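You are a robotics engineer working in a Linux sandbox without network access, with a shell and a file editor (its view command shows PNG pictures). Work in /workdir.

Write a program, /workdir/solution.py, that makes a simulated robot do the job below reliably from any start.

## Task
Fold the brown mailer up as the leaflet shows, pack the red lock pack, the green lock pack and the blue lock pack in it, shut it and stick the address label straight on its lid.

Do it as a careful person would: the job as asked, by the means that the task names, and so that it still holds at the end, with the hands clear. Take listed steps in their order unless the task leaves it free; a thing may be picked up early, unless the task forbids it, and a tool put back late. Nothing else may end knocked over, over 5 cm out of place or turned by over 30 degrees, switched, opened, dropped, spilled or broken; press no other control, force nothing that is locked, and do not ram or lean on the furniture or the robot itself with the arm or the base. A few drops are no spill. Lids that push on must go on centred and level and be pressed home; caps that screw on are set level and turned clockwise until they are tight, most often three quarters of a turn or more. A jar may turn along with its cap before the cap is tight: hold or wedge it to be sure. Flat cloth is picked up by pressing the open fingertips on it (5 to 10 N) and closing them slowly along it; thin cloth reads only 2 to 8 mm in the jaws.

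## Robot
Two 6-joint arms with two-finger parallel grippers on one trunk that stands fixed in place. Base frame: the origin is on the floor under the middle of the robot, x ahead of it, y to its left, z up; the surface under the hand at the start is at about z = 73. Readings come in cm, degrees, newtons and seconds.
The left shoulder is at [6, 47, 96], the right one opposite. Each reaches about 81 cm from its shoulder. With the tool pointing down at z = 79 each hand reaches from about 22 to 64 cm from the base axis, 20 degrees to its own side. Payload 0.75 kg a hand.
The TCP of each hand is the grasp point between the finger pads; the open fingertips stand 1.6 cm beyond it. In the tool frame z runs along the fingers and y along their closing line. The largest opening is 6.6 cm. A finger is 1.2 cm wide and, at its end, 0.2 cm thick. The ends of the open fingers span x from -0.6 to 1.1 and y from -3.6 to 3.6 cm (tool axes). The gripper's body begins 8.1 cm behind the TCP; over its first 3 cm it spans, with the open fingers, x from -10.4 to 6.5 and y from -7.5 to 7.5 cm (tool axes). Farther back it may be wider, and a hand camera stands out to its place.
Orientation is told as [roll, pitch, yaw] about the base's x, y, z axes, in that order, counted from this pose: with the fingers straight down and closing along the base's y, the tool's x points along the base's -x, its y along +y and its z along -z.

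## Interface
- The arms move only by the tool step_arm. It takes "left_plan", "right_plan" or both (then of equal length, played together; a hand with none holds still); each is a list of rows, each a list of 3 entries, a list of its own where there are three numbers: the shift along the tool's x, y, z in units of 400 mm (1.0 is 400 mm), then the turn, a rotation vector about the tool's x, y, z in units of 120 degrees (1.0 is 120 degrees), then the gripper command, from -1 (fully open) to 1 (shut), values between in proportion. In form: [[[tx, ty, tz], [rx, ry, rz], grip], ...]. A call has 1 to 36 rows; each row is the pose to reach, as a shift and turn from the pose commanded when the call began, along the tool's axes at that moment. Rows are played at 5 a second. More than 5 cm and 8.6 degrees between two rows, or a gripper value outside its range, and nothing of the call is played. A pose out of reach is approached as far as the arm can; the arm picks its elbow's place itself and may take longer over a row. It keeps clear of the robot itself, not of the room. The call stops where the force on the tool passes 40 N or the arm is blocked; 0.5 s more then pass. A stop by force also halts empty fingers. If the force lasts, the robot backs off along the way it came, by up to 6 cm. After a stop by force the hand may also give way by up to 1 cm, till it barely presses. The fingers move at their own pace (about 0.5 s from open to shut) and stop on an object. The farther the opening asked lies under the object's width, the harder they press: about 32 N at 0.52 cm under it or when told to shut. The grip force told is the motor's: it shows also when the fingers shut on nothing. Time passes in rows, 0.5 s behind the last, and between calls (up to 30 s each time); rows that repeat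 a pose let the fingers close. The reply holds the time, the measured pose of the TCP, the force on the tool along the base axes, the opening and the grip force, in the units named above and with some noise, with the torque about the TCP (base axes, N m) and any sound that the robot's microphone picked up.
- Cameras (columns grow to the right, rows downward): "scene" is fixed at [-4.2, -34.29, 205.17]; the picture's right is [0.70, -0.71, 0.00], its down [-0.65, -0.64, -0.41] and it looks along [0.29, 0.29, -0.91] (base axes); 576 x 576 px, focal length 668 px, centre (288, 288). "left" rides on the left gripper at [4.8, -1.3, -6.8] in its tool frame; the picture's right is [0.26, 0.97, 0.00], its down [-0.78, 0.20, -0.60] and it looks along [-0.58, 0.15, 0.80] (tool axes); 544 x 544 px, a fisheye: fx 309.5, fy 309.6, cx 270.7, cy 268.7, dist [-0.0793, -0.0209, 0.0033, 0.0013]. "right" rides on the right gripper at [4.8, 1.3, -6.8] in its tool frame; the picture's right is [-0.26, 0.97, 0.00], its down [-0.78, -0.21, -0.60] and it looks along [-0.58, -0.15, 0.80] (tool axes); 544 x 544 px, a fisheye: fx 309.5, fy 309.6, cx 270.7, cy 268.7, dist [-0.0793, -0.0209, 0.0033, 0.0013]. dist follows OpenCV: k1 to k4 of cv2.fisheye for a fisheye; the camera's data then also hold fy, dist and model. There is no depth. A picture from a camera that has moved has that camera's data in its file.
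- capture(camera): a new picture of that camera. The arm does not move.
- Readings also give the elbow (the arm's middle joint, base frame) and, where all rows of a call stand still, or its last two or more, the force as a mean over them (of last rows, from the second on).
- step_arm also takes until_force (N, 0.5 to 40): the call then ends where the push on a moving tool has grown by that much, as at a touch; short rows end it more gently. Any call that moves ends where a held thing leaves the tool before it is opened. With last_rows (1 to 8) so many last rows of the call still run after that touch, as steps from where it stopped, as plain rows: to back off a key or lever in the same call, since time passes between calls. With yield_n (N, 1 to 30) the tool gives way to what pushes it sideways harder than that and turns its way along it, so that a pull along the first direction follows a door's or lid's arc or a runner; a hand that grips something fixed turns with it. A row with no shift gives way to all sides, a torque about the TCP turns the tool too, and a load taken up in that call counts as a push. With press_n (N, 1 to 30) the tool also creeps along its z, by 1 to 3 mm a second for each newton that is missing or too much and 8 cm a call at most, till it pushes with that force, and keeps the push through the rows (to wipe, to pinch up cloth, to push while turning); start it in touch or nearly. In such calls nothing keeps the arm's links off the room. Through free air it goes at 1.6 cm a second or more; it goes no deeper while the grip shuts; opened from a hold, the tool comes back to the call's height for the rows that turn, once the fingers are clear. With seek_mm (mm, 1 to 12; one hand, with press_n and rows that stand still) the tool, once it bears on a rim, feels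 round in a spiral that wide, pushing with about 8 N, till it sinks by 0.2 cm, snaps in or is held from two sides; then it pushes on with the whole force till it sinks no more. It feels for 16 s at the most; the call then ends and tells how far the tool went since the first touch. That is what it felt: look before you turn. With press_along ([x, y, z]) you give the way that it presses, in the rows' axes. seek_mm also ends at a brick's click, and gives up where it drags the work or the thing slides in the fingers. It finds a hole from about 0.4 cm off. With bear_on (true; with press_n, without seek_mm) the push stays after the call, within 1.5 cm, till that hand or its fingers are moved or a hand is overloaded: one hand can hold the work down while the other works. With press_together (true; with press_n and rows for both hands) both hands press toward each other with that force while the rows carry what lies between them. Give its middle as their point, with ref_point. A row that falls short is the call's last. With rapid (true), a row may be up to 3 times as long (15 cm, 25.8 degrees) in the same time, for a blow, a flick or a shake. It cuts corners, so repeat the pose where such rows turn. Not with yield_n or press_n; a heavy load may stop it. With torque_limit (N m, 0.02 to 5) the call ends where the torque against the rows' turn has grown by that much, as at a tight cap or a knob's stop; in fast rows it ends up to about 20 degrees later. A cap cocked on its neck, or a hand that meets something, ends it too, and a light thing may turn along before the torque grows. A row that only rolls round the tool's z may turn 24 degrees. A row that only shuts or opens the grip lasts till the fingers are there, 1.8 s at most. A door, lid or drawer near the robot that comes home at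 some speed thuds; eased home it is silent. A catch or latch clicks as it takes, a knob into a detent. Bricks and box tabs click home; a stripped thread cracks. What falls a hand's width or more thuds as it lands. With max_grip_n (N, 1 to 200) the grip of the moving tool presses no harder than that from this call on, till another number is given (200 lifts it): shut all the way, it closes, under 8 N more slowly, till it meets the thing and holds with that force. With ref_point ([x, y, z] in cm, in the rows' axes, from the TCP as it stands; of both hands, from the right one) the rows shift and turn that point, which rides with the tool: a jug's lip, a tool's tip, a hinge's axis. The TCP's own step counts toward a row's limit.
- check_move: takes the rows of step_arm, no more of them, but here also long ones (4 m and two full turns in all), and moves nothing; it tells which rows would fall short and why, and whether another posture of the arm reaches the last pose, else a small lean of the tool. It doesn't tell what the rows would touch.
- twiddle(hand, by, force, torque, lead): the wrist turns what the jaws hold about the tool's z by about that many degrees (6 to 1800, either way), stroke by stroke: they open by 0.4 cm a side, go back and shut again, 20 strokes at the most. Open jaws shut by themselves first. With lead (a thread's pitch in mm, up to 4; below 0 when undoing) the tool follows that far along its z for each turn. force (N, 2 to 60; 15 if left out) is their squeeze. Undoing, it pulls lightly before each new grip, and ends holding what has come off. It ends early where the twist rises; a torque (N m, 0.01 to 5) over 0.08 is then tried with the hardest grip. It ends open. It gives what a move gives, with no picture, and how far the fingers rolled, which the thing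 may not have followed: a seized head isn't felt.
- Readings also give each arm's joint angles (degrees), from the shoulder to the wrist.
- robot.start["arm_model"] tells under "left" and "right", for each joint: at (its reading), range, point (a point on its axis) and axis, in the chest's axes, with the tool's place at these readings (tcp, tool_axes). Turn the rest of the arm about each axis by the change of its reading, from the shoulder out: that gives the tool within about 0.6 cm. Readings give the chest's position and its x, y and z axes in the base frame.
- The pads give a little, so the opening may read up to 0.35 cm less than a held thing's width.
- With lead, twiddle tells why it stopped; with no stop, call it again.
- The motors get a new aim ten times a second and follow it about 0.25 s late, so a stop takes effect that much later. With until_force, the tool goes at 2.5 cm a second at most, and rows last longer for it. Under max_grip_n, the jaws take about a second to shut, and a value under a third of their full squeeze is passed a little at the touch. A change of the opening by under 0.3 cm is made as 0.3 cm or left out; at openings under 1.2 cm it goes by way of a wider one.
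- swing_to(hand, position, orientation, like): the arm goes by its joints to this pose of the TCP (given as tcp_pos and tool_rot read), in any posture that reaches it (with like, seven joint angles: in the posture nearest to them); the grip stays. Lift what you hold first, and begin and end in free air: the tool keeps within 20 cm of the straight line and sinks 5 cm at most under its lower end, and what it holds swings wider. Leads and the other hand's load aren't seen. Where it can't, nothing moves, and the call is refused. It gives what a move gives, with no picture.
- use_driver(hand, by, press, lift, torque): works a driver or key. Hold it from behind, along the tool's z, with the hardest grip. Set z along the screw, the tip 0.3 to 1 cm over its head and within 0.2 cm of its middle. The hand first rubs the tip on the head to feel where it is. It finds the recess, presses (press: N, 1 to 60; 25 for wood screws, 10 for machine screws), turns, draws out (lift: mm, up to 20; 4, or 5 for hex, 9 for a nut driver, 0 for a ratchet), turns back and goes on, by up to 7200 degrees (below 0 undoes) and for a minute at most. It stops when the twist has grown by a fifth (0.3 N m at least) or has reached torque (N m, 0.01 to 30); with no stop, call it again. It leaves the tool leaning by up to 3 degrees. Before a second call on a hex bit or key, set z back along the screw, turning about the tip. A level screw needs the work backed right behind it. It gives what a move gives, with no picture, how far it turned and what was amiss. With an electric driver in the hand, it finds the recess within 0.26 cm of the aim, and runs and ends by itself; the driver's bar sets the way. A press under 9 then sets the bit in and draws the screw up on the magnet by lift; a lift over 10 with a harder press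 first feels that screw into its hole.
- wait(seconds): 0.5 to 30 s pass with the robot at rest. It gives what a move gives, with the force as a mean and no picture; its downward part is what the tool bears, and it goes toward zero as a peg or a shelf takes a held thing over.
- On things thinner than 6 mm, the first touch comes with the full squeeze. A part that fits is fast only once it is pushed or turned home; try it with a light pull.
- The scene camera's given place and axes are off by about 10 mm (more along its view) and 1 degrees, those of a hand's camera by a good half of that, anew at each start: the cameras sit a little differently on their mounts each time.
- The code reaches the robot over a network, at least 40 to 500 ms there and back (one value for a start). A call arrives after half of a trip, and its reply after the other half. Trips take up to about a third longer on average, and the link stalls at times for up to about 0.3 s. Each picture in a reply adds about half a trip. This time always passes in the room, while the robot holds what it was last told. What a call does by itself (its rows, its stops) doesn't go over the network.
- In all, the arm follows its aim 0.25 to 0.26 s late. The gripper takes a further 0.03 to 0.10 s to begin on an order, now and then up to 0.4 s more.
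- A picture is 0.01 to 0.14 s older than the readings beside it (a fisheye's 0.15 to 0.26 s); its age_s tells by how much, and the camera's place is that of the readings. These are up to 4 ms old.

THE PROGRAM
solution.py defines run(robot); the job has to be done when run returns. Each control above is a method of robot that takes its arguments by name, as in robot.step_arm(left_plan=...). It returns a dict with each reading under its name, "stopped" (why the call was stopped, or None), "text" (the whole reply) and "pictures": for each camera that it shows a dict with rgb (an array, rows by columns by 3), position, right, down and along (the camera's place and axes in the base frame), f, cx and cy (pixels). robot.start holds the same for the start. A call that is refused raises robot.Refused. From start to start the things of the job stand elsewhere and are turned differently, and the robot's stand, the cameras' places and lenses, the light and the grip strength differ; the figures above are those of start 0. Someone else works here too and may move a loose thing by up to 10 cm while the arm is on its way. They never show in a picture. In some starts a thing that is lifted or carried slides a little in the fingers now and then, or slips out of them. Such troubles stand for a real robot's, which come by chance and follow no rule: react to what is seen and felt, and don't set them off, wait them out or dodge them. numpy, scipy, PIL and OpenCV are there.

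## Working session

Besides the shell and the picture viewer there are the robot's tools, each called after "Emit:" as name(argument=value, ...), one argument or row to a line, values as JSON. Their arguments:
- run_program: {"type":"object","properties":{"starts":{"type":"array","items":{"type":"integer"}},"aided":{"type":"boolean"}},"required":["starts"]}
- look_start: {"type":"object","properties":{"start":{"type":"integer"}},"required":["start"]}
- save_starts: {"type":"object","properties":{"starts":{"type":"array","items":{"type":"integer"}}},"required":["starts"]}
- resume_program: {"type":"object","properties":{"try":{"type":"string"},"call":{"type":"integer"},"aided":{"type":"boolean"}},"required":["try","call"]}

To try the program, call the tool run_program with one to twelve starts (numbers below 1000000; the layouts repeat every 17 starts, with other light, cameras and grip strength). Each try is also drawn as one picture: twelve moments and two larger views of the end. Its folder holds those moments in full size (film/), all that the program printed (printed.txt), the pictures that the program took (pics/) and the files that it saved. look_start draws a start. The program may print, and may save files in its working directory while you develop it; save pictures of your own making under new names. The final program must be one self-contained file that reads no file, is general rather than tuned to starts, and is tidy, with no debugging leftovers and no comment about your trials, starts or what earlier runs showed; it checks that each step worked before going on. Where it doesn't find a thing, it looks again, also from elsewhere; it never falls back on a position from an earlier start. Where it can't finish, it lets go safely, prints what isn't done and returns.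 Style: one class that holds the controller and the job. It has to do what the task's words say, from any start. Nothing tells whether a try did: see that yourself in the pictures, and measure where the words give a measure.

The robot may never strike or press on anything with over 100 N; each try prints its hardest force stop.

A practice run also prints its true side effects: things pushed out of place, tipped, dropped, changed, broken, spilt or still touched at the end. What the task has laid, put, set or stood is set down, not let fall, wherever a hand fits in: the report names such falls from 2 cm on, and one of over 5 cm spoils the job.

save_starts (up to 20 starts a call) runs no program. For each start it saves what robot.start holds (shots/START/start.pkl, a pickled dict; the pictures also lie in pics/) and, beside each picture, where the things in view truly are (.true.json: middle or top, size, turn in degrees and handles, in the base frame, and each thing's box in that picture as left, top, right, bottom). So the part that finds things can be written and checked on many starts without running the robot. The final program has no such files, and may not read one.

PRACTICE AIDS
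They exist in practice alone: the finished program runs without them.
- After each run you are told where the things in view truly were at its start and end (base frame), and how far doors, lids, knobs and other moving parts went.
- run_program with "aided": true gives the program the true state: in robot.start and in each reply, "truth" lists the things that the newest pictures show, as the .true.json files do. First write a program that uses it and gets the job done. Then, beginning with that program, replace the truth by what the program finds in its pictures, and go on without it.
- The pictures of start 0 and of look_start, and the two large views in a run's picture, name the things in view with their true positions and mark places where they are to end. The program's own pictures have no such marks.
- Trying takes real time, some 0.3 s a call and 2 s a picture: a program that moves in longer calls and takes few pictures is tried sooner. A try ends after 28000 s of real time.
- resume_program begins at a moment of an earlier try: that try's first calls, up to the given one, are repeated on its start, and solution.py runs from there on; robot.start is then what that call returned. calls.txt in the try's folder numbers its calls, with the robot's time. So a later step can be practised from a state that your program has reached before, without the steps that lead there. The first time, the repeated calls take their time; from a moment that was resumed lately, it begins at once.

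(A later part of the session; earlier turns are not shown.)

```bash
cd /workdir; cat src/20_vision.py src/25_things.py
```

```text
    # ------------------------------------------------------------------ pictures

    @staticmethod
    def camera_pose(shot):
        axes = np.stack([shot['right'], shot['down'], shot['along']], 1)
        return frame(Rotation.from_matrix(axes).as_matrix(), shot['position'])

    def picture(self, hand):
        return self.develop(hand, self.robot.capture(camera=hand)['pictures'][hand])

    def develop(self, hand, shot):
        """A view: the picture, its camera's true pose, its colours and what the hands may hide."""
        joints = self.joints(hand, self.camera_pose(shot) @ inverse(self.mount[hand]))
        view = dict(hand=hand, joints=joints, lens=np.array(shot['dist']), rgb=shot['rgb'],
                    focus=np.array([shot['f'], shot['fy']]), centre=np.array([shot['cx'], shot['cy']]))
        self.place_camera(view)
        smooth = np.log(gaussian_filter(shot['rgb'].astype(np.float32), (0.8, 0.8, 0)) + 4)
        view['light'] = smooth.mean(-1)
        view['hidden'] = self.hidden_by_hands(view)
        tint = np.stack([smooth[..., 0] - smooth[..., 2], smooth[..., 0] - smooth[..., 1]], -1)
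        if hand not in self.grey:
            self.grey[hand] = self.table_tint(view, tint)
        warm, red = np.moveaxis(tint - self.grey[hand], -1, 0)
        view['warm'], view['red'] = warm, red
        view['card'] = (np.clip((warm - 0.08) / 0.24, 0, 1) * np.clip((0.62 * warm + 0.14 - red) / 0.08, 0, 1)
                        * np.clip((view['light'] - 2.9) / 0.3, 0, 1))
        return view

    def place_camera(self, view):
        hand = view['hand']
        view['pose'] = self.forward(hand, view['joints'] + self.offset[hand]) @ self.mount[hand] @ self.mount_error[hand]

    def table_tint(self, view, tint):
        """The colour cast of this camera, from the greyer part of what lies on the table."""
        spots = np.array([[x, y, TABLE] for x in range(20, 60) for y in range(-30, 30)])
        pixels = self.project(view, spots)
        clear = (self.sample(view['hidden'], pixels, 1) < 0.5) & (self.sample(view['light'], pixels) > 4.2)
        tints = np.stack([self.sample(tint[..., k], pixels[clear]) for k in range(2)], 1)
        return np.median(tints[tints[:, 0] < np.percentile(tints[:, 0], 10) + 0.15], axis=0)

    @staticmethod
    def project(view, points, pose=None):
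        seen = carry(inverse(view['pose'] if pose is None else pose), points)
        radius = np.hypot(seen[..., 0], seen[..., 1]) + 1e-9
        angle = np.arctan2(radius, seen[..., 2])
        near = np.minimum(angle, 1.3)
        bent = near * np.polyval(np.r_[view['lens'][::-1], 1], near * near) + angle - near
        return view['centre'] + view['focus'] * seen[..., :2] * (bent / radius)[..., None]

    @staticmethod
    def rays(view, pixels):
        """Directions in the base frame along which these pixels look."""
        flat = (np.asarray(pixels, float) - view['centre']) / view['focus']
        bent = np.linalg.norm(flat, axis=-1, keepdims=True) + 1e-9
        angles = np.linspace(0, 1.3, 200)
        angle = np.interp(bent, angles * np.polyval(np.r_[view['lens'][::-1], 1], angles ** 2), angles)
        return np.concatenate([flat / bent * np.sin(angle), np.cos(angle)], -1) @ view['pose'][:3, :3].T

    @staticmethod
    def sample(image, pixels, beyond=0.0):
        return map_coordinates(image, [pixels[..., 1], pixels[..., 0]], order=1, cval=beyond)

    @staticmethod
    def hand_blocks(width, body=True):
        """The corners of the convex blocks that make up a hand, in its tool frame."""
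        def block(*levels):
            return np.array([[x, y, z] for xs, ys, z in levels for x in xs for y in ys])

        blocks = []
        for s in (1, -1):
            tip = ((-0.3, 0.8), s * (width / 2 + np.array([0, 0.2])), 1.6)
            root = ((-2.7, 2.7), s * (width / 2 + np.array([0.4, 2.8])), -5.3)
            slide = ((-2.7, 2.7), s * (width / 2 + np.array([-1.0, 3.6])), -7.8)
            blocks += [block(tip, root), block(root, slide)]
        if body:
            blocks += [block(((-2.5, 2), (-7.6, 7.6), -7.8), ((-2.5, 2), (-7.6, 7.6), -10.6)),
                       block(((2, 6.6), (-3, 3), -6.8), ((2, 6.6), (-3, 3), -10.5)),
                       block(((-11.8, -2), (-2.4, 2.4), -9.2), ((-11.8, -2), (-2.4, 2.4), -14.3)),
                       block(((-3.5, 3.5), (-3.5, 3.5), -10.6), ((-3.5, 3.5), (-3.5, 3.5), -24))]
        return blocks

    def hidden_by_hands(self, view):
        """A mask of what the hands or the robot's platform may cover, and of the picture's dark rim."""
        hand, mask = view['hand'], np.zeros(view['rgb'].shape[:2], np.uint8)
        own = view['pose'] @ inverse(self.mount[hand] @ self.mount_error[hand])
        blocks = [carry(own, block) for block in self.hand_blocks(self.now[hand + '_width'], body=False)]
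        blocks += [carry(self.tool(OTHER[hand]), block) for block in self.hand_blocks(self.now[OTHER[hand] + '_width'])]
        blocks += [np.array([[x, y + dy, z] for x in (8, 18) for dy in (0, 10) for z in (77.5, 83.7)])
                   for y in range(-50, 50, 10)]
        shares = np.linspace(0, 1, 7)[:, None, None, None]
        for block in blocks:
            points = (block[:, None] * shares + block[None] * (1 - shares)).reshape(-1, 3)
            ahead = unit(carry(inverse(view['pose']), points))[:, 2] > 0.25
            if ahead.sum() > 2:
                cv2.fillConvexPoly(mask, cv2.convexHull(self.project(view, points[ahead]).astype(np.int32)), 1)
        rows, columns = np.indices(mask.shape)
        mask[np.hypot(columns - view['centre'][0], rows - view['centre'][1]) > 292] = 1
        return cv2.dilate(mask, np.ones((13, 13), np.uint8)).astype(np.float32)

    # ------------------------------------------------------------------ the mailer in pictures

    def prepare_blank(self):
        """A map of which panel lies where on the flat blank, and sample points along all outlines."""
        self.panel_map = np.full((1280, 1280), -1, np.int16)
        rim = []
        for index, (_, _, _, outline) in enumerate(PANELS.values()):
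            outline = np.array(outline, float)
            cv2.fillPoly(self.panel_map, [np.round((outline[:, ::-1] + 32) * 20).astype(np.int32)], index)
            for a, b in zip(outline, np.roll(outline, -1, 0)):
                length = np.linalg.norm(b - a)
                if length > 1.2:
                    rim += [[index, *(a + (b - a) * share / length), CARD / 2, *(b - a) / length, 0]
                            for share in np.linspace(0.4, length - 0.4, int(length / 0.55))]
        rim = np.array(rim)
        self.rings = [np.array([[*np.add(a, np.subtract(b, a) * share), CARD / 2] for a, b in zip(outline, outline[1:] + outline[:1])
                                for share in (0, 0.25, 0.5, 0.75)]) for *_, outline in PANELS.values()]
        self.rim_panel, self.rim_point, self.rim_along = rim[:, 0].astype(int), rim[:, 1:4], rim[:, 4:]

    @staticmethod
    def panel_poses(box, fold):
        """For each panel, the pose that takes the flat blank's coordinates to where it is."""
        poses = {'base': box}
        for name, (parent, crease, (x, y), _) in list(PANELS.items())[1:]:
            pivot, cross = np.array([x * crease, y * crease, CARD / 2]), np.array([[0, 0, -x], [0, 0, -y], [x, y, 0]])
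            rotation = np.eye(3) + sin(fold[name]) * cross + (1 - cos(fold[name])) * cross @ cross
            poses[name] = poses[parent] @ frame(rotation, pivot - rotation @ pivot)
        return np.array(list(poses.values()))

    def first_hit(self, poses, eye, directions):
        """For each ray, the index of the nearest panel that it meets (-1 for none) and how far off that is."""
        hit, depth = np.full(len(directions), -1), np.full(len(directions), np.inf)
        for index, pose in enumerate(poses):
            start, along = (eye - pose[:3, 3]) @ pose[:3, :3], directions @ pose[:3, :3]
            reach = (CARD / 2 - start[2]) / (along[:, 2] + 1e-9)
            cells = np.clip((start[:2] + reach[:, None] * along[:, :2] + 32) * 20 + 0.5, 0, 1279).astype(int)
            met = (self.panel_map[cells[:, 0], cells[:, 1]] == index) & (reach > 0) & (reach < depth)
            hit[met], depth[met] = index, reach[met]
        return hit, depth

    @staticmethod
    def placed(poses, panels, points):
        return np.einsum('nij,nj->ni', poses[panels, :3, :3], points) + poses[panels, :3, 3]

    def contour(self, view, poses):
        """The card's visible edges: panel, point on the blank, pixel, outward normal, and whether free of card behind."""
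        eye, panels = view['pose'][:3, 3], self.rim_panel
        points = self.placed(poses, panels, self.rim_point)
        along = np.einsum('nij,nj->ni', poses[panels, :3, :3], self.rim_along)
        sight = unit(points - eye)
        across = unit(np.cross(along, sight))
        (one, near), (two, far) = (self.first_hit(poses, eye, unit(sight + s * 0.013 * across)) for s in (1, -1))
        flip = one == panels
        across[flip] *= -1
        beyond, gap = np.where(flip, two, one), np.where(flip, far, near) - np.linalg.norm(points - eye, axis=1)
        normals = poses[:, :3, 2]
        flush = (beyond >= 0) & (np.abs((normals[panels] * normals[beyond]).sum(1)) > 0.93) & (np.abs(gap) < 1.0)
        keep = ((one == panels) != (two == panels)) & ~flush & (gap > -0.8)
        flat = self.rim_point + np.sign((normals[panels] * across).sum(1))[:, None] * [0, 0, CARD / 2]
        points = self.placed(poses, panels, flat)
        pixels = self.project(view, points)
        tangent = unit(self.project(view, points + 0.05 * along) - pixels)
        normal = tangent[:, ::-1] * [1, -1]
        normal *= np.sign(((self.project(view, points + 0.05 * across) - pixels) * normal).sum(1))[:, None]
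        keep &= self.sample(view['hidden'], pixels, 1) < 0.5
        return panels[keep], flat[keep], pixels[keep], normal[keep], beyond[keep] < 0

    def match_edges(self, view, poses, reach):
        """Where the picture shows each predicted edge, searched along its normal."""
        panels, flat, pixels, normal, free = self.contour(view, poses)
        steps = np.arange(-reach - 4, reach + 4.1, 0.5)
        line = pixels[:, None] + steps[:, None] * normal[:, None]
        card, light = self.sample(view['card'], line), self.sample(view['light'], line)
        covered = self.sample(view['hidden'], line, 1) > 0.5
        outline = 0.5 * (card[:, :-16] - card[:, 16:]) * 0.5 + 0.4 * (card[:, 4:-12] - card[:, 12:-4])
        outline += 0.35 * (card[:, 6:-10] - card[:, 10:-6])
        inner = np.minimum(np.abs(light[:, 6:-10] - light[:, 10:-6]) * 4, 1) * np.minimum(card[:, 2:-14], card[:, 14:-2])
        score = np.where(free[:, None], outline, inner) * ~covered[:, 8:-8]
        best = (score * (1 - 0.4 * (steps[8:-8] / reach) ** 2)).argmax(1)
        found = score[np.arange(len(best)), best] > np.where(free, 0.4, 0.25)
        return dict(panels=panels, flat=flat, normal=normal, free=free, found=found,
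                    pixels=pixels + steps[8:-8][best][:, None] * normal)

    def track(self, views, box, fold, loose=None, box_spread=3.0, camera_spread=(0.3, 0.08), reaches=(16, 10, 6, 4, 3)):
        """Fit the box's place, the loose creases (name: spread) and a small error of each camera to the edges.

        Gives the box, the creases, the cameras' poses and the last matches, with how far off each is.
        """
        loose = loose or {}
        spread = np.r_[box_spread * np.array([1, 1, 4]), list(loose.values()),
                       np.tile(np.repeat(camera_spread, 3), len(views))]

        def unpack(x):
            x = x * spread
            angles = {**fold, **{name: fold[name] + change for name, change in zip(loose, x[3:])}}
            errors = x[3 + len(loose):].reshape(-1, 6)
            cameras = [view['pose'] @ frame(turn(e[:3]), e[3:]) for view, e in zip(views, errors)]
            return box @ frame(turn([0, 0, x[2]]), [x[0], x[1], 0]), angles, cameras

        def misses(x):
            place, angles, cameras = unpack(x)
            poses = self.panel_poses(place, angles)
            return np.concatenate([((self.project(view, self.placed(poses, m['panels'], m['flat']), camera)
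                                     - m['pixels']) * m['normal']).sum(1)
                                   for view, camera, m in zip(views, cameras, matches)])

        x = np.zeros(len(spread))
        for reach in reaches:
            place, angles, cameras = unpack(x)
            poses = self.panel_poses(place, angles)
            matches = [self.match_edges({**view, 'pose': camera}, poses, reach) for view, camera in zip(views, cameras)]
            edges = {key: np.concatenate([m[key] for m in matches]) for key in ('panels', 'free', 'found')}
            miss = misses(x)
            slope = np.stack([(misses(x + 1e-3 * step) - miss) * 1e3 for step in np.eye(len(x))], 1)
            scale, step = max(1.0, reach / 4), np.zeros(len(x))
            for _ in range(8):
                weight = edges['found'] * np.where(edges['free'], 1, 0.4) / (1 + ((miss + slope @ step) / scale) ** 2)
                weighted = slope.T * weight / (3 * scale) ** 2
                step = -np.linalg.solve(weighted @ slope + np.eye(len(x)), weighted @ miss + x)
            x = x + step
        edges['miss'] = np.abs(misses(x))
        edges['good'] = edges['found'] & (edges['miss'] < 2)
        return (*unpack(x), edges)

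    def search(self, views, fold, around, span, turns, grain):
        """The place of the box, within a span of a guess, that best covers the brown in the views."""
        poses, probes = self.panel_poses(around, fold), []
        for view in views:
            panels, flat, pixels, normal, free = self.contour({**view, 'hidden': 0 * view['hidden']}, poses)
            take = np.flatnonzero(free)[::max(1, free.sum() // 70)]
            points = self.placed(poses, panels[take], flat[take])
            depth = np.linalg.norm(points - view['pose'][:3, 3], axis=1, keepdims=True)
            outward = unit(self.rays(view, pixels[take] + 2 * normal[take]) - self.rays(view, pixels[take]))
            inside, outside = (carry(inverse(around), points + s * outward * (0.6 * grain + 0.01 * depth)) for s in (-1, 1))
            evidence = np.where(view['hidden'] > 0.5, 0, 2 * view['card'] - 1)
            probes.append((view, gaussian_filter(evidence, 2), inside, outside))
        steps = np.arange(-span, span + 0.01, grain)
        shifts = np.array([[x, y, 0] for x in steps for y in steps])
        best, most = around, -np.inf
        for yaw in turns:
            turned, score = around @ frame(turn([0, 0, yaw])), 0
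            for view, evidence, inside, outside in probes:
                card, clear = (self.sample(evidence, self.project(view, carry(turned, points) + shifts[:, None]))
                               for points in (inside, outside))
                score = score + (card + np.minimum(card, -clear)).sum(1)
            if score.max() > most:
                best, most = frame(None, shifts[score.argmax()]) @ turned, score.max()
        return best

    def cover(self, views, box, fold):
        """How many more brown pixels than others the mailer would cover in these views."""
        points = [carry(pose, ring) for pose, ring in zip(self.panel_poses(box, fold), self.rings)]
        ends, total = np.cumsum([len(ring) for ring in self.rings])[:-1], 0.0
        for view in views:
            mask = np.zeros(view['card'].shape, np.uint8)
            for ring in np.split(np.round(self.project(view, np.concatenate(points)) * 4).astype(np.int32), ends):
                cv2.fillPoly(mask, [ring], 1, shift=2)
            total += ((2 * view['card'] - 1) * (1 - view['hidden']))[mask > 0].sum()
        return total

    def scan(self, views, box, fold, name, span):
        """The angle of a crease, within a span of the expected one, that suits the views best."""
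        moving = [NAMES.index(name)]
        for index, (parent, *_) in enumerate(PANELS.values()):
            moving += [index] * (parent in [NAMES[other] for other in moving])

        def score(angle):
            angles = {**fold, name: angle}
            matches = [self.match_edges(view, self.panel_poses(box, angles), 3) for view in views]
            edges = sum((m['found'][np.isin(m['panels'], moving)] - 0.45).sum() for m in matches)
            return self.cover(views, box, angles) + 60 * edges - 4 * abs(angle - fold[name])

        return max([fold[name], *(angle for angle in range(-55, 126, 5) if abs(angle - fold[name]) <= span)], key=score)

    # ------------------------------------------------------------------ calibration

    def calibrate(self):
        """Find the flat blank, and from views of it the joints' offsets and the cameras' seats."""
        stations = (([33, 17, 92], [0, 10, 0]), ([31, 14, 85], [0, 0, -45]), ([32, 13, 85], [32, 0, 0]),
                    ([33, 17, 85], [25, 0, 90]), ([31, 18, 85], [0, 0, 75]))
        views = []
        for point, angles in stations:
            self.move(**{hand: self.tip(hand, np.subtract(point, TABLE * UP), angles, OPEN, place=FLOOR)
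                         for hand in SIDE}, pace=4.0, rest=2)
            views += [self.picture(hand) for hand in SIDE]
        if not self.adjust(views):
            raise Failed('the flat mailer was not found')
        return views

    def see_fingertips(self, views):
        """The pixels of the open fingers' outermost corners, which stay dark in all views of one hand."""
        light = np.max([view['light'] for view in views], 0)
        expected, found = self.project(views[0], TIPS, self.mount[views[0]['hand']]), []
        for pixel, other in zip(expected, expected[::-1]):
            x, y = np.round(pixel).astype(int) - 40
            patch = light[y:y + 90, x:x + 80]
            parts = cv2.connectedComponents((patch < np.percentile(patch, [4, 70]).mean()).astype(np.uint8))[1]
            finger = np.argwhere(parts == np.bincount(parts[-1], minlength=2)[1:].argmax() + 1)[:, ::-1] + [x, y]
            reach = finger @ [0.6 * np.sign(other[0] - pixel[0]), -1]
            found.append(finger[reach > reach.max() - 1].mean(0) if len(finger) else pixel)
        return np.array(found)

    def sight_blank(self, view, span):
        """The camera's pose in the box frame, from a view of the flat blank; None if its edges don't fit."""
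        start = self.search([view], self.fold, self.box, span, np.arange(-3, 3.1) * span, span / 4)
        _, _, (camera,), edges = self.track([view], start, self.fold, box_spread=1e-3, camera_spread=(span, span / 3),
                                            reaches=(24, 20, 14, 9, 6, 4, 3))
        return inverse(start) @ camera if edges['good'].sum() > max(40, 0.4 * len(edges['good'])) else None

    def adjust(self, views):
        """Fit the joints' offsets, the cameras' seats and the blank's place to these views; whether they agree."""
        own = {hand: [view for view in views if view['hand'] == hand] for hand in SIDE}
        tips = {hand: self.see_fingertips(own[hand]) for hand in SIDE}
        spread = np.tile([1.2, 1.2, 1.5, 2.5, 2.5, 2.5, 0.6, 0.6, 0.6, 0.4, 0.4, 0.7], 2)

        def misses(x):
            self.box, found = on_table(*x[:3]), []
            for hand, values in zip(SIDE, x[3:].reshape(2, 12)):
                self.offset[hand], self.mount_error[hand] = values[:6], frame(turn(values[6:9]), values[9:])
                found += [*(self.project(own[hand][0], TIPS, self.mount[hand] @ self.mount_error[hand]) - tips[hand]).ravel() / 2]
            for view in views:
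                self.place_camera(view)
            for view, seen in sightings:
                error = view['pose'] @ inverse(self.box @ seen)
                below = np.r_[view['pose'][:2, 3] + 6 * view['pose'][:2, 2], TABLE]
                found += [*(carry(error, below) - below) / 0.1, *turn_of(error[:3, :3]) / 0.4]
            return np.r_[x[3:] / spread, found]

        sightings = []
        x = least_squares(misses, np.zeros(27)).x
        misses(x)
        box = self.search(views[:2], self.fold, on_table(28, 0, 5), 18, range(-48, 49, 6), 2.0)
        x[:3] = *box[:2, 3], heading(box)
        for span in (3, 1.5):
            misses(x)
            sightings = [(view, seen) for view in views for seen in [self.sight_blank(view, span)] if seen is not None]
            for loss in ('linear', 'soft_l1'):
                x = least_squares(misses, x, loss=loss, f_scale=1.5).x
        errors = np.linalg.norm(misses(x)[32:].reshape(-1, 6), axis=1)
        say('   calibrated',misses(x)[24:32].round(1),errors.round(1),self.offset,{h:m[:3,3] for h,m in self.mount_error.items()})
        return all(sum(view['hand'] == hand and error < 5 for (view, _), error in zip(sightings, errors)) >= 4
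                   for hand in SIDE)

    # ------------------------------------------------------------------ packs and label in pictures

    @staticmethod
    def patches(view, colour):
        """The pixels of each patch that has a pack's colour; the thin rim round its print shows that only faintly."""
        warm, red = view['warm'], view['red']
        strength = np.minimum(*{'red': (red / 0.7, warm / 0.7), 'green': (-red / 0.4, (warm - red) / 0.1),
                                'blue': (-warm / 0.55, (red - warm) / 0.25)}[colour])
        strength = strength * (view['hidden'] < 0.5) * (view['light'] > 2.6)
        strong, faint = strength > 1, (strength > 0.4) & (view['light'] > 4.0)
        faint &= ~binary_dilation(strong, iterations=3)
        count, parts = cv2.connectedComponents(binary_dilation(strong | faint, iterations=3).astype(np.uint8))
        return [np.argwhere((parts == part) & (strong | faint))[:, ::-1]
                for part in np.flatnonzero(np.bincount(parts[strong], minlength=count) > 60)]

    def on_level(self, view, pixels, height):
        """The points that these pixels show, if they lie this high over the table."""
        eye, rays = view['pose'][:3, 3], self.rays(view, pixels)
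        return eye + rays * ((TABLE + height - eye[2]) / np.minimum(rays[..., 2:], -1e-3))

    def see_pack(self, view, colour, level=None):
        """A pack's pose from its outline and how well that is seen, or None; it may lie on another pack."""
        others, sights = [pack for name, pack in self.packs.items() if name != colour], []
        for pixels in self.patches(view, colour):
            x, y, _ = self.on_level(view, pixels, PACK[2]).mean(0)
            tops = [pack[2, 3] + PACK[2] - TABLE for pack in others if np.hypot(*pack[:2, 3] - [x, y]) < 8]
            if 14 < x < 72 and -28 < y < 44:
                for height in [0.0, *tops] if level is None else [level]:
                    pose, score = self.fit_pack(view, pixels, height)
                    gaps = [pack[:3, 3] - pose[:3, 3] for pack in others]
                    clash = any(abs(gap[2]) < 1 and np.hypot(*gap[:2]) < 4.2 for gap in gaps)
                    borne = height < 1 or any(gap[2] < -1 and np.hypot(*gap[:2]) < 3.5 for gap in gaps)
                    sights.append((pose, score * (1 if borne and not clash else 0.5)))
        return max((sight for sight in sights if sight[1] > 0), key=lambda sight: sight[1], default=None)

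    def fit_pack(self, view, pixels, level):
        """The pack that fits a patch best, and a score that is 0 unless its outline and its white print show."""
        def filled(points):
            hull = cv2.convexHull(np.round(points * 8).astype(np.int32))
            return cv2.fillConvexPoly(np.zeros(view['hidden'].shape, np.uint8), hull, 1, shift=3)

        def pose(x):
            return frame(turn([0, 0, x[2]]), [x[0], x[1], TABLE + level])

        def outline(x):
            return self.project(view, carry(pose(x), corners(PACK)))

        seen, clear = filled(pixels), view['hidden'] < 0.5
        rim = np.argwhere(seen > cv2.erode(seen, np.ones((3, 3), np.uint8)))[::2, ::-1]
        free = self.sample(cv2.dilate(view['hidden'], np.ones((7, 7), np.uint8)), rim) < 0.5
        middle = self.on_level(view, rim, level + 1.5).mean(0)

        def misses(x):
            miss = outside(outline(x), rim)
            return np.r_[np.where(free, miss, np.maximum(miss, 0)), 0.3 * (x[:2] - middle[:2])]

        x = min((least_squares(misses, [*middle[:2], yaw], loss='soft_l1', x_scale=[1, 1, 15], max_nfev=20)
                 for yaw in (0, 60, 120)), key=lambda fit: fit.cost).x
        model, top = filled(outline(x)), filled(outline(x)[1::2]) & clear
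        overlap = (seen & model)[clear].sum() / max(1, (seen | model)[clear].sum())
        shown = model[clear].sum() / max(1, model.sum())
        white = np.hypot(view['warm'] + 0.1, view['red'] + 0.04) < 0.3
        white &= view['light'] > np.median(self.sample(view['light'], pixels)) + 0.3
        printed = (white & top).sum() > 0.12 * top.sum()
        self.dbg=(overlap,shown,(white & top).sum()/max(1,top.sum()))
        return pose(x), (overlap > 0.78 and shown > 0.6 and printed) * (overlap * shown) ** 3 * np.sqrt(seen.sum())

    def see_packs(self, views, colours=COLOURS):
        """Note the best sighting of each pack in these views; gives the colours that were seen."""
        seen = []
        for colour in colours:
            sights = [sight for sight in (self.see_pack(view, colour) for view in views) if sight]
            if sights:
                self.packs[colour] = max(sights, key=lambda sight: sight[1])[0]
                seen.append(colour)
        return seen

    def spot_label(self, view):
        """Roughly where a view shows the white label on the dark top of its feeder, or None."""
        xs, ys = np.arange(10, 70, 0.25), np.arange(-62, -12, 0.25)
        grid = np.stack(np.meshgrid(xs, ys, TABLE + FEEDER[2], indexing='ij'), -1)[:, :, 0]
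        pixels = self.project(view, grid)
        light = np.where(self.sample(view['hidden'], pixels, 1) > 0.5, np.nan, self.sample(view['light'], pixels))
        light = light.astype(np.float32)
        sides = [[(x, s * 2.6, x, s * 4.2) for x in np.linspace(-1, 4, 6)] for s in (1, -1)]
        sides += [[(4.0, y, x, y) for y in (-2.2, 0, 2.2) for x in (5.5, 8)],
                  [(x, y, 5.5, y) for x in (-4.1, -1.5) for y in (-2.6, 0, 2.6)]]
        best, most = None, 0.45
        for yaw in range(-75, 76, 5):
            def at(x, y):
                a, b = np.round(4 * turn([0, 0, yaw])[:2, :2] @ [x, y]).astype(int) + 40
                return light[a:a + len(xs) - 80, b:b + len(ys) - 80]

            score = np.min([np.mean([np.minimum(at(*p[:2]) - at(*p[2:]), 1.5) for p in side], 0) for side in sides], 0)
            score = gaussian_filter(np.nan_to_num(score), 1)
            if score.max() > most:
                a, b = np.unravel_index(score.argmax(), score.shape)
                best, most = frame(turn([0, 0, yaw]), grid[a + 40, b + 40]), score.max()
        return best

    def fit_label(self, view, pose, spread, reaches=(12, 8, 5, 3)):
        """Fit the label's pose to its edges (spread: how unsure its turn and shift are); None if they don't show."""
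        ends = LABEL / 2 * [[1, 1, 0], [-1, 1, 0], [-1, -1, 0], [1, -1, 0], [1, 1, 0]]
        rim = np.concatenate([np.linspace(a, b, 17)[1:-1] for a, b in zip(ends, ends[1:])])
        outward = np.repeat([[0, 1, 0], [-1, 0, 0], [0, -1, 0], [1, 0, 0]], 15, 0)

        def moved(x):
            return pose @ frame(turn(x[:3] * spread[:3]), x[3:] * spread[3:])

        def misses(x):
            miss = ((self.project(view, carry(moved(x), rim)) - edge) * normal).sum(1)
            return np.r_[miss * found / scale, x]

        x, spread = np.zeros(6), np.array(spread, float)
        for reach in reaches:
            pixels, ahead, beside = (self.project(view, carry(moved(x), rim + 0.1 * step))
                                     for step in (0, np.cross(UP, outward), outward))
            normal = unit(ahead - pixels)[:, ::-1] * [1, -1]
            normal *= np.sign(((beside - pixels) * normal).sum(1))[:, None]
            steps = np.arange(-reach - 3, reach + 3.1, 0.5)
            line = pixels[:, None] + steps[:, None] * normal[:, None]
            white = self.sample(view['light'], line) - 0.7 * self.sample(view['card'], line)
            drop = np.minimum(white[:, :-12] - white[:, 12:], white[:, 3:-9] - white[:, 9:-3])
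            drop *= (white[:, :-12] > np.percentile(white[:, 0], 75) - 0.45) * (self.sample(view['hidden'], line, 1) < 0.5)[:, 6:-6]
            best = (drop * (1 - 0.4 * (steps[6:-6] / reach) ** 2)).argmax(1)
            edge, found = pixels + steps[6:-6][best][:, None] * normal, drop[np.arange(len(rim)), best] > 0.1
            scale = max(1.0, reach / 4)
            x = least_squares(misses, x, loss='cauchy').x
        good = (found & (np.abs(misses(x)[:-6]) < 1.5)).reshape(4, 15).sum(1)
        return moved(x) if good.sum() >= 22 and min(good[0], good[2], max(good[1], good[3])) >= 4 else None
```

```bash
cd /workdir; cat lib/dev.py lib/dry.py lib/ed.py lib/view.py; cat tmp/e9.py; ls exp tmp | head -100
```

```text
"""Practice harness: logging, truth, resuming."""
import pickle, glob, copy, builtins, time, traceback, numpy as np
from scipy.spatial.transform import Rotation
np.set_printoptions(precision=2,suppress=True,linewidth=200)
def say(*a):
    with open('out.txt','a') as f: builtins.print(*a,file=f)
SKIP=('at','watch','wanted','truth','trace','robot','now','panel_map','rim_panel','rim_point','rim_along','rings','log','marks')
SHORT={'front wall':'front','back wall':'back','tuck flap':'tuck','lid wing':'wing','outer wall':'outer','wall top':'top','inner wall':'inner'}
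def short(n):
    n=n.replace('brown mailer ','')
    for k,v in SHORT.items(): n=n.replace(k,v)
    return n
class Proxy:
    def __init__(s,r): s.r=r; s.start=r.start; s.Refused=r.Refused; s.calls=0; s.last=None; s.job=None
    def __getattr__(s,k):
        f=getattr(s.r,k)
        def g(**kw):
            if time.time()>s.until: raise TimeoutError('real time is up')
            o=f(**kw); s.calls+=1; s.last=o
            if 'clock' in o: s.reading=o
            for t in o.get('truth') or []: s.job.truth[short(t['name'])]=t
            if k!='capture':
                extra=[l[:170] for l in o['text'].split('\n') if l.strip() and not l.startswith(('clock','left_','right_','chest','left joints','right joints','stops so'))]
                if extra and k!='check_move': say(f'   !{s.calls} [{o.get("clock")}]',*extra)
            return o
        return g
def harness(Job,G):
    class Dev(Job):
        def __init__(s,robot):
            p=Proxy(robot); p.job=s; s.truth={}; s.log=[]; s.trace=[]; s.marks=[]; s.stage=None; s.verbose=False; s.wanted=[]; s.watch=None
            if robot.start.get('clock',0)>0:
                s.robot=p; s.now=robot.start; s.prepare_blank(); key=s.key(); best=None
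                for f in sorted(glob.glob('/workdir/runs/*/marks.pkl')):
                    for k,calls,st in pickle.load(open(f,'rb')):
                        d=np.abs(k-key).max()
                        if best is None or d<=best[0]+1e-9: best=(d,calls,st,f)
                s.force={h:np.zeros(3) for h in G['SIDE']}; s.bend={h:np.zeros(6) for h in G['SIDE']}; s.__dict__.update(best[2]); p.calls=best[1]; say('resumed',round(best[0],2),best[3][14:-10],s.stage)
            else: super().__init__(p)
            for t in robot.start.get('truth') or []: s.truth[short(t['name'])]=t
        def play(s,rows,*a,**kw):
            if s.verbose:
                cmd={}
                for h in rows[0]:
                    q=s.joints(h); cmd[h]=[]
                    for r in rows: q=s.solve(h,r[h][0],q); cmd[h].append(q)
            ok=super().play(rows,*a,**kw)
            s.check(rows)
            if s.watch: s.watch()
            if s.verbose: s.trace.append(dict(ok=ok,cmd=cmd,q={h:s.joints(h) for h in cmd},aim=dict(s.aim),sag=dict(s.sag),slack=dict(s.slack),F={h:s.now[h+'_contact_force']+s.now[h+'_torque'] for h in cmd}))
            return ok
        def lead(s,hand,pose,force):
            c=super().lead(hand,pose,force); s.wanted.append((hand,pose,G['apart'](s.aimed(hand),pose))); return c
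        def check(s,rows):
            worst={}; n=len(rows[0])
            for i,(h,p,(d,a)) in enumerate(s.wanted):
                if h not in rows[0]: continue
                w=rows[min(i//n,len(rows)-1)][h][1]; B=s.hand_blocks(w); P=G['carry'](p,np.concatenate(B)); body=P[np.concatenate(B)[:,2]<0]
                for k,v in (('reach',d+a/5-0.15),('table',73.5-body[:,2].min()),('platform',np.minimum(19.5-P[:,0],85.2-P[:,2]).max()),('leaflet',np.minimum(P[:,0]-60.5-0.3*(P[:,2]-73),20-P[:,1]).max())):
                    if v>0: worst[h[0]+' '+k]=round(float(max(v,worst.get(h[0]+' '+k,0))),1)
            if worst: say(f'   ?{s.robot.calls}',worst)
            s.wanted=[]
        def key(s): return np.r_[s.now['clock'],s.now['left_tcp_pos'],s.now['right_tcp_pos'],s.now['left_tool_rot'],s.now['right_tool_rot']]
        def mark(s,name):
            if 'clock' not in (s.robot.last or {'clock':0}): s.now=s.robot.wait(seconds=0.5)
            s.stage=name; say(f'== {name} @{s.robot.calls} t={s.now["clock"]} {time.strftime("%H:%M")}')
            s.marks.append((s.key(),s.robot.calls,copy.deepcopy({k:v for k,v in s.__dict__.items() if k not in SKIP})))
            pickle.dump(s.marks,open('marks.pkl','wb'))
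        def picture(s,hand,tag=''):
            o=s.robot.capture(camera=hand); shot=o['pictures'][hand]
            s.log.append(dict(known={k:v['now'] for k,v in s.truth.items() if 'now' in v},cam=hand,tag=tag or s.stage,pic=shot,truth=o.get('truth'),now={k:v for k,v in s.now.items() if k not in('pictures','truth','arm_model','text')},
                state=copy.deepcopy({k:v for k,v in s.__dict__.items() if k not in SKIP})))
            return s.develop(hand,shot) if hand!='scene' else None
        def peek(s,*cams,tag=''):
            fresh={}
            for c in cams:
                s.picture(c,tag); fresh.update({short(t['name']):t for t in s.log[-1]['truth'] or []})
            b=s.truth.get('brown mailer') or dict(centre=[],yaw=-90,tilt='')
            say(f'  pic{len(s.log)-1} {tag}:',', '.join(f"{k.replace('right ','R').replace('left ','L')} {t['now']:.0f}" for k,t in fresh.items() if 'now' in t and (abs(t['now'])>0.5)),'| box',*b['centre'],b['yaw']+90,'tilt',b['tilt'])
        def look(s,hands=('left','right'),loose=None,span=4,views=None):
            n=len(s.log); e=super().look(hands,loose,span,views); b=s.truth.get('brown mailer'); T={}
            for x in s.log[n:]: T.update({short(t['name']):t.get('now') for t in x['truth'] or []})
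            err=np.r_[s.box[:2,3]-b['centre'][:2],G['heading'](s.box)-b['yaw']-90].round(1) if b and 'brown mailer' in T else ''
            say(f'  look{len(s.log)-1}',s.box[:2,3].round(1),round(G['heading'](s.box),1),'err',err,f"good {e['good'].sum()}/{len(e['good'])}",*[f"{k.replace('right ','R').replace('left ','L')} {s.fold[k]:.0f}/{T.get(k) if T.get(k) is None else round(T[k])}" for k in loose or {}])
            return e
        def true_box(s):
            b=s.truth['brown mailer']; s.box=G['on_table'](*b['centre'][:2],b['yaw']+90)
        def where(s,h,finger=0,tag=''):
            d=s.tool(h)[:3,3]-s.aimed(h)[:3,3]
            say(f'  {tag} {h[0]} tip',s.tip_at(h,finger).round(2),'miss',d.round(2),'F',np.round(s.now[h+'_contact_force']),'w',s.now[h+'_width'])
        def finish(s):
            pickle.dump(s.log,open('log.pkl','wb')); pickle.dump(s.trace,open('trace.pkl','wb')); say(f'end @{s.robot.calls} t={s.now["clock"]}')
    return Dev
def launch(Job,G,robot,script):
    j=harness(Job,G)(robot); j.robot.until=G['UNTIL']
    try: script(j)
    except Exception: say(traceback.format_exc()[-1500:])
    finally: j.finish()
def offline(Job,e):
    """A job object in the state of a logged picture."""
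    j=Job.__new__(Job); j.prepare_blank(); j.__dict__.update(copy.deepcopy(e['state'])); j.now=e['now']; return j
"""Dry run: a perfect follower that reports how near the hands come to the mailer in free moves."""
import sys; sys.path.insert(0,'/workdir/lib')
from chk import *
import builtins, copy, pickle
job.say=lambda *a: None; job.lab=lambda j: None
class Dry(MailerJob):
    def lead(s,hand,pose,force):
        c=super().lead(hand,pose,force); s.wanted.append((hand,s.aimed(hand),apart(s.aimed(hand),pose))); return c
    def move(s,left=None,right=None,touching=False,**kw):
        s.free=not touching; s.wanted=[]; f=sys._getframe(1)
        while f.f_code.co_name in('go','move','park','rise','unhold'): f=f.f_back
        s.caller=f'{f.f_code.co_name}:{f.f_lineno}'
        return super().move(left,right,touching=touching,**kw)
    def play(s,rows,resume=3,**kw):
        n=len(rows[0]); worst={}; last={}
        for i,(h,p,(d,a)) in enumerate(s.wanted):
            w=rows[min(i//n,len(rows)-1)][h][1]; B=np.concatenate(s.hand_blocks(w)); P=carry(p,B)
            o=OTHER[h]; op=last.get(o) or (s.tool(o),s.width[o]); last[h]=(p,w)
            items=[('reach',0.15-d-a/5+s.limit),('table',P[B[:,2]<0,2].min()-73),('platform',np.maximum(P[:,0]-18,P[:,2]-83.7).min()-0.5),('hands',hand_gap(p,w,*op)-1)]
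            if s.free or s.all: items+=list(clear(s,p,w,s.fold,limit=s.limit).items())
            for k,v in items:
                if v<s.limit and not(k.startswith('f+:') or k.startswith('f-:')) or (v<0 and k[:2] in('f+','f-')): worst[h[0]+' '+k]=round(float(min(v,worst.get(h[0]+' '+k,9))),1)
        if worst: print('  ',s.caller,'free' if s.free else 'touch',worst)
        s.wanted=[]
        for h in rows[0]:
            s.width[h]=rows[-1][h][1]; P=s.forward(h,s.aim[h]); q=np.array(s.now[h+'_joint angles'],float); q[JOINTS]=s.aim[h]
            s.now.update({h+'_tcp_pos':P[:3,3],h+'_tool_rot':Rotation.from_matrix(P[:3,:3]@DOWN).as_euler('xyz',degrees=True),h+'_joint angles':q,h+'_width':max(s.width[h],s.thick)})
        s.now['text']=''; return True
    def peek(s,*a,**k): pass
    def where(s,*a,**k): pass
    def picture(s,h): return None
    def look(s,*a,**k): return None
    def see_pack(s,view,colour,level=0): return s.packs[colour],1
def start(run,mark,limit=1.0):
    d=view.rundir(run); M={m[2]['stage']:m for m in pickle.load(open(d+'/marks.pkl','rb'))}
    j=Dry.__new__(Dry); j.prepare_blank(); j.__dict__.update(copy.deepcopy(M[mark][2])); j.now=dict(view.log(run)[0]['now'])
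    j.limit=limit; j.all=False; j.thick=0; j.wanted=[]; j.free=False; j.caller=''
    j.play([{h:(None,j.width[h]) for h in SIDE}]); return j
def sub(f,a,b):
    f='/workdir/src/'+f.split('/')[-1]; s=open(f).read(); assert s.count(a)==1,(f,s.count(a),a); open(f,'w').write(s.replace(a,b))
def fn(f,name,new):
    """replace a whole method"""
    import re
    f='/workdir/src/'+f.split('/')[-1]; s=open(f).read()
    m=re.search(r'(    @staticmethod\n)?    def '+name+r'\(.*?(?=\n    def |\n    @|\n    # ---|\Z)',s,re.S); assert m,name
    open(f,'w').write(s[:m.start()]+(new.strip('\n')+'\n' if new else '')+s[m.end()+(0 if new else 1):])
import pickle,sys,glob,numpy as np,cv2
from PIL import Image, ImageDraw
def rundir(n=None):
    if n and "_" in str(n): return "/workdir/runs/%03d_start%s"%(int(n.split("_")[0]),n.split("_")[1])
    return sorted(glob.glob('/workdir/runs/*'))[-1] if n is None else glob.glob(f'/workdir/runs/{int(n):03d}_*')[0]
def log(n=None): return pickle.load(open(rundir(n)+'/log.pkl','rb'))
def sheet(ims,cols=4,size=None,names=None,out='/workdir/tmp/a.png'):
    size=size or 1600//cols
    t=[]
    for i,im in enumerate(ims):
        sc=size/max(im.shape[:2])
        a=cv2.resize(np.ascontiguousarray(im),None,fx=sc,fy=sc,interpolation=cv2.INTER_AREA if sc<1 else cv2.INTER_CUBIC)
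        c=np.zeros((size if im.shape[0]>=im.shape[1] else a.shape[0],size,3),np.uint8); c[:min(size,a.shape[0]),:min(size,a.shape[1])]=a[:size,:size]
        cv2.putText(c,str(names[i] if names else i),(3,14),0,0.5,(255,255,0),1); t.append(c)
    H=max(x.shape[0] for x in t); t=[np.pad(x,((0,H-x.shape[0]),(0,0),(0,0))) for x in t]
    while len(t)%cols: t.append(np.zeros_like(t[0]))
    Image.fromarray(np.vstack([np.hstack(t[i:i+cols]) for i in range(0,len(t),cols)])).save(out)
def up(e,gamma=1):
    im=e['pic']['rgb']; im=im if e['cam']=='scene' else im[::-1,::-1]
    return im if gamma==1 else (255*(im/255.)**gamma).astype(np.uint8)
if __name__=='__main__':
    a=sys.argv[1:]
    L=log(None if not a or a[0]=='-' else a[0])
    idx=eval(a[1]) if len(a)>1 else range(len(L))
    cols=int(a[2]) if len(a)>2 else 4
    size=int(a[3]) if len(a)>3 else None
    sheet([up(L[i],0.75) for i in idx],cols,size,names=[f"{i} {L[i]['cam']} {L[i]['tag']}" for i in idx])
def overlay(j,v,box=None,fold=None,gamma=0.75):
    """The picture with the model's visible edges."""
    P=j.panel_poses(j.box if box is None else box,fold or j.fold); im=(255*(v['rgb']/255.)**gamma).astype(np.uint8); m=j.match_edges(v,P,3)
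    _,_,px,_,free=j.contour(v,P)
    for p,f,g in zip(px,free,m['found']): cv2.circle(im,tuple(int(x) for x in p.round()),1,((0,255,0) if f else (0,255,255)) if g else ((255,0,0) if f else (255,0,255)),-1)
    return im[::-1,::-1]
import sys,json,glob,pickle,time; sys.path.insert(0,'/workdir/lib')
import dry
from job import *
j=dry.start('95_22','shut')
for s in range(17):
    t=[t for f in glob.glob(f'/workdir/shots/{s}/pics/*.true.json') for t in (lambda d:d if isinstance(d,list) else d.get('things',d))(json.load(open(f))) if t['name']=='address label'][0]
    j.label=frame(turn([0,0,t['yaw']+90]),t['centre']); t0=time.time(); c=j.choose_scoop(); W=sum(j.scoop(*c),[]); Q=np.array([j.solve('right',p) for p,_,_ in W])
    print(s,t['centre'][:2],t['yaw']+90,c,round(max(j.strain('right',p,w,1.0) for p,w,_ in W),2),Q.min(0).round().astype(int),Q.max(0).round().astype(int),round(time.time()-t0,1))
exp:
all.py
common.py
e1.py
e10.py
e11.py
e12.py
e13.py
e14.py
e15.py
e16.py
e17.py
e18.py
e19.py
e2.py
e20.py
e21.py
e22.py
e23.py
e24.py
e25.py
e26.py
e27.py
e28.py
e29.py
e3.py
e30.py
e31.py
e32.py
e33.py
e34.py
e35.py
e36.py
e37.py
e38.py
e39.py
e4.py
e40.py
e41.py
e42.py
e43.py
e44.py
e45.py
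e46.py
e47.py
e5.py
e6.py
e7.py
e8.py
e9.py
side.py

tmp:
a.png
b.png
c3.pkl
cal1.py
col.py
d1.py
d2.py
d3.py
e1.py
e10.py
e2.py
e3.py
e4.py
e5.py
e6.py
e7.py
e8.py
e9.py
ed1.py
final.py
fr.py
gr.py
hands.png
id.py
ims.npy
k.py
l1.py
labels.pkl
lay.py
leaf.png
leafs.py
mos.npy
mos.py
ov.py
p1.py
p10.py
p11.py
p12.py
p13.py
p14.py
p15.py
p2.py
p3.py
p4.py
p5.py
p6.py
p7.py
```

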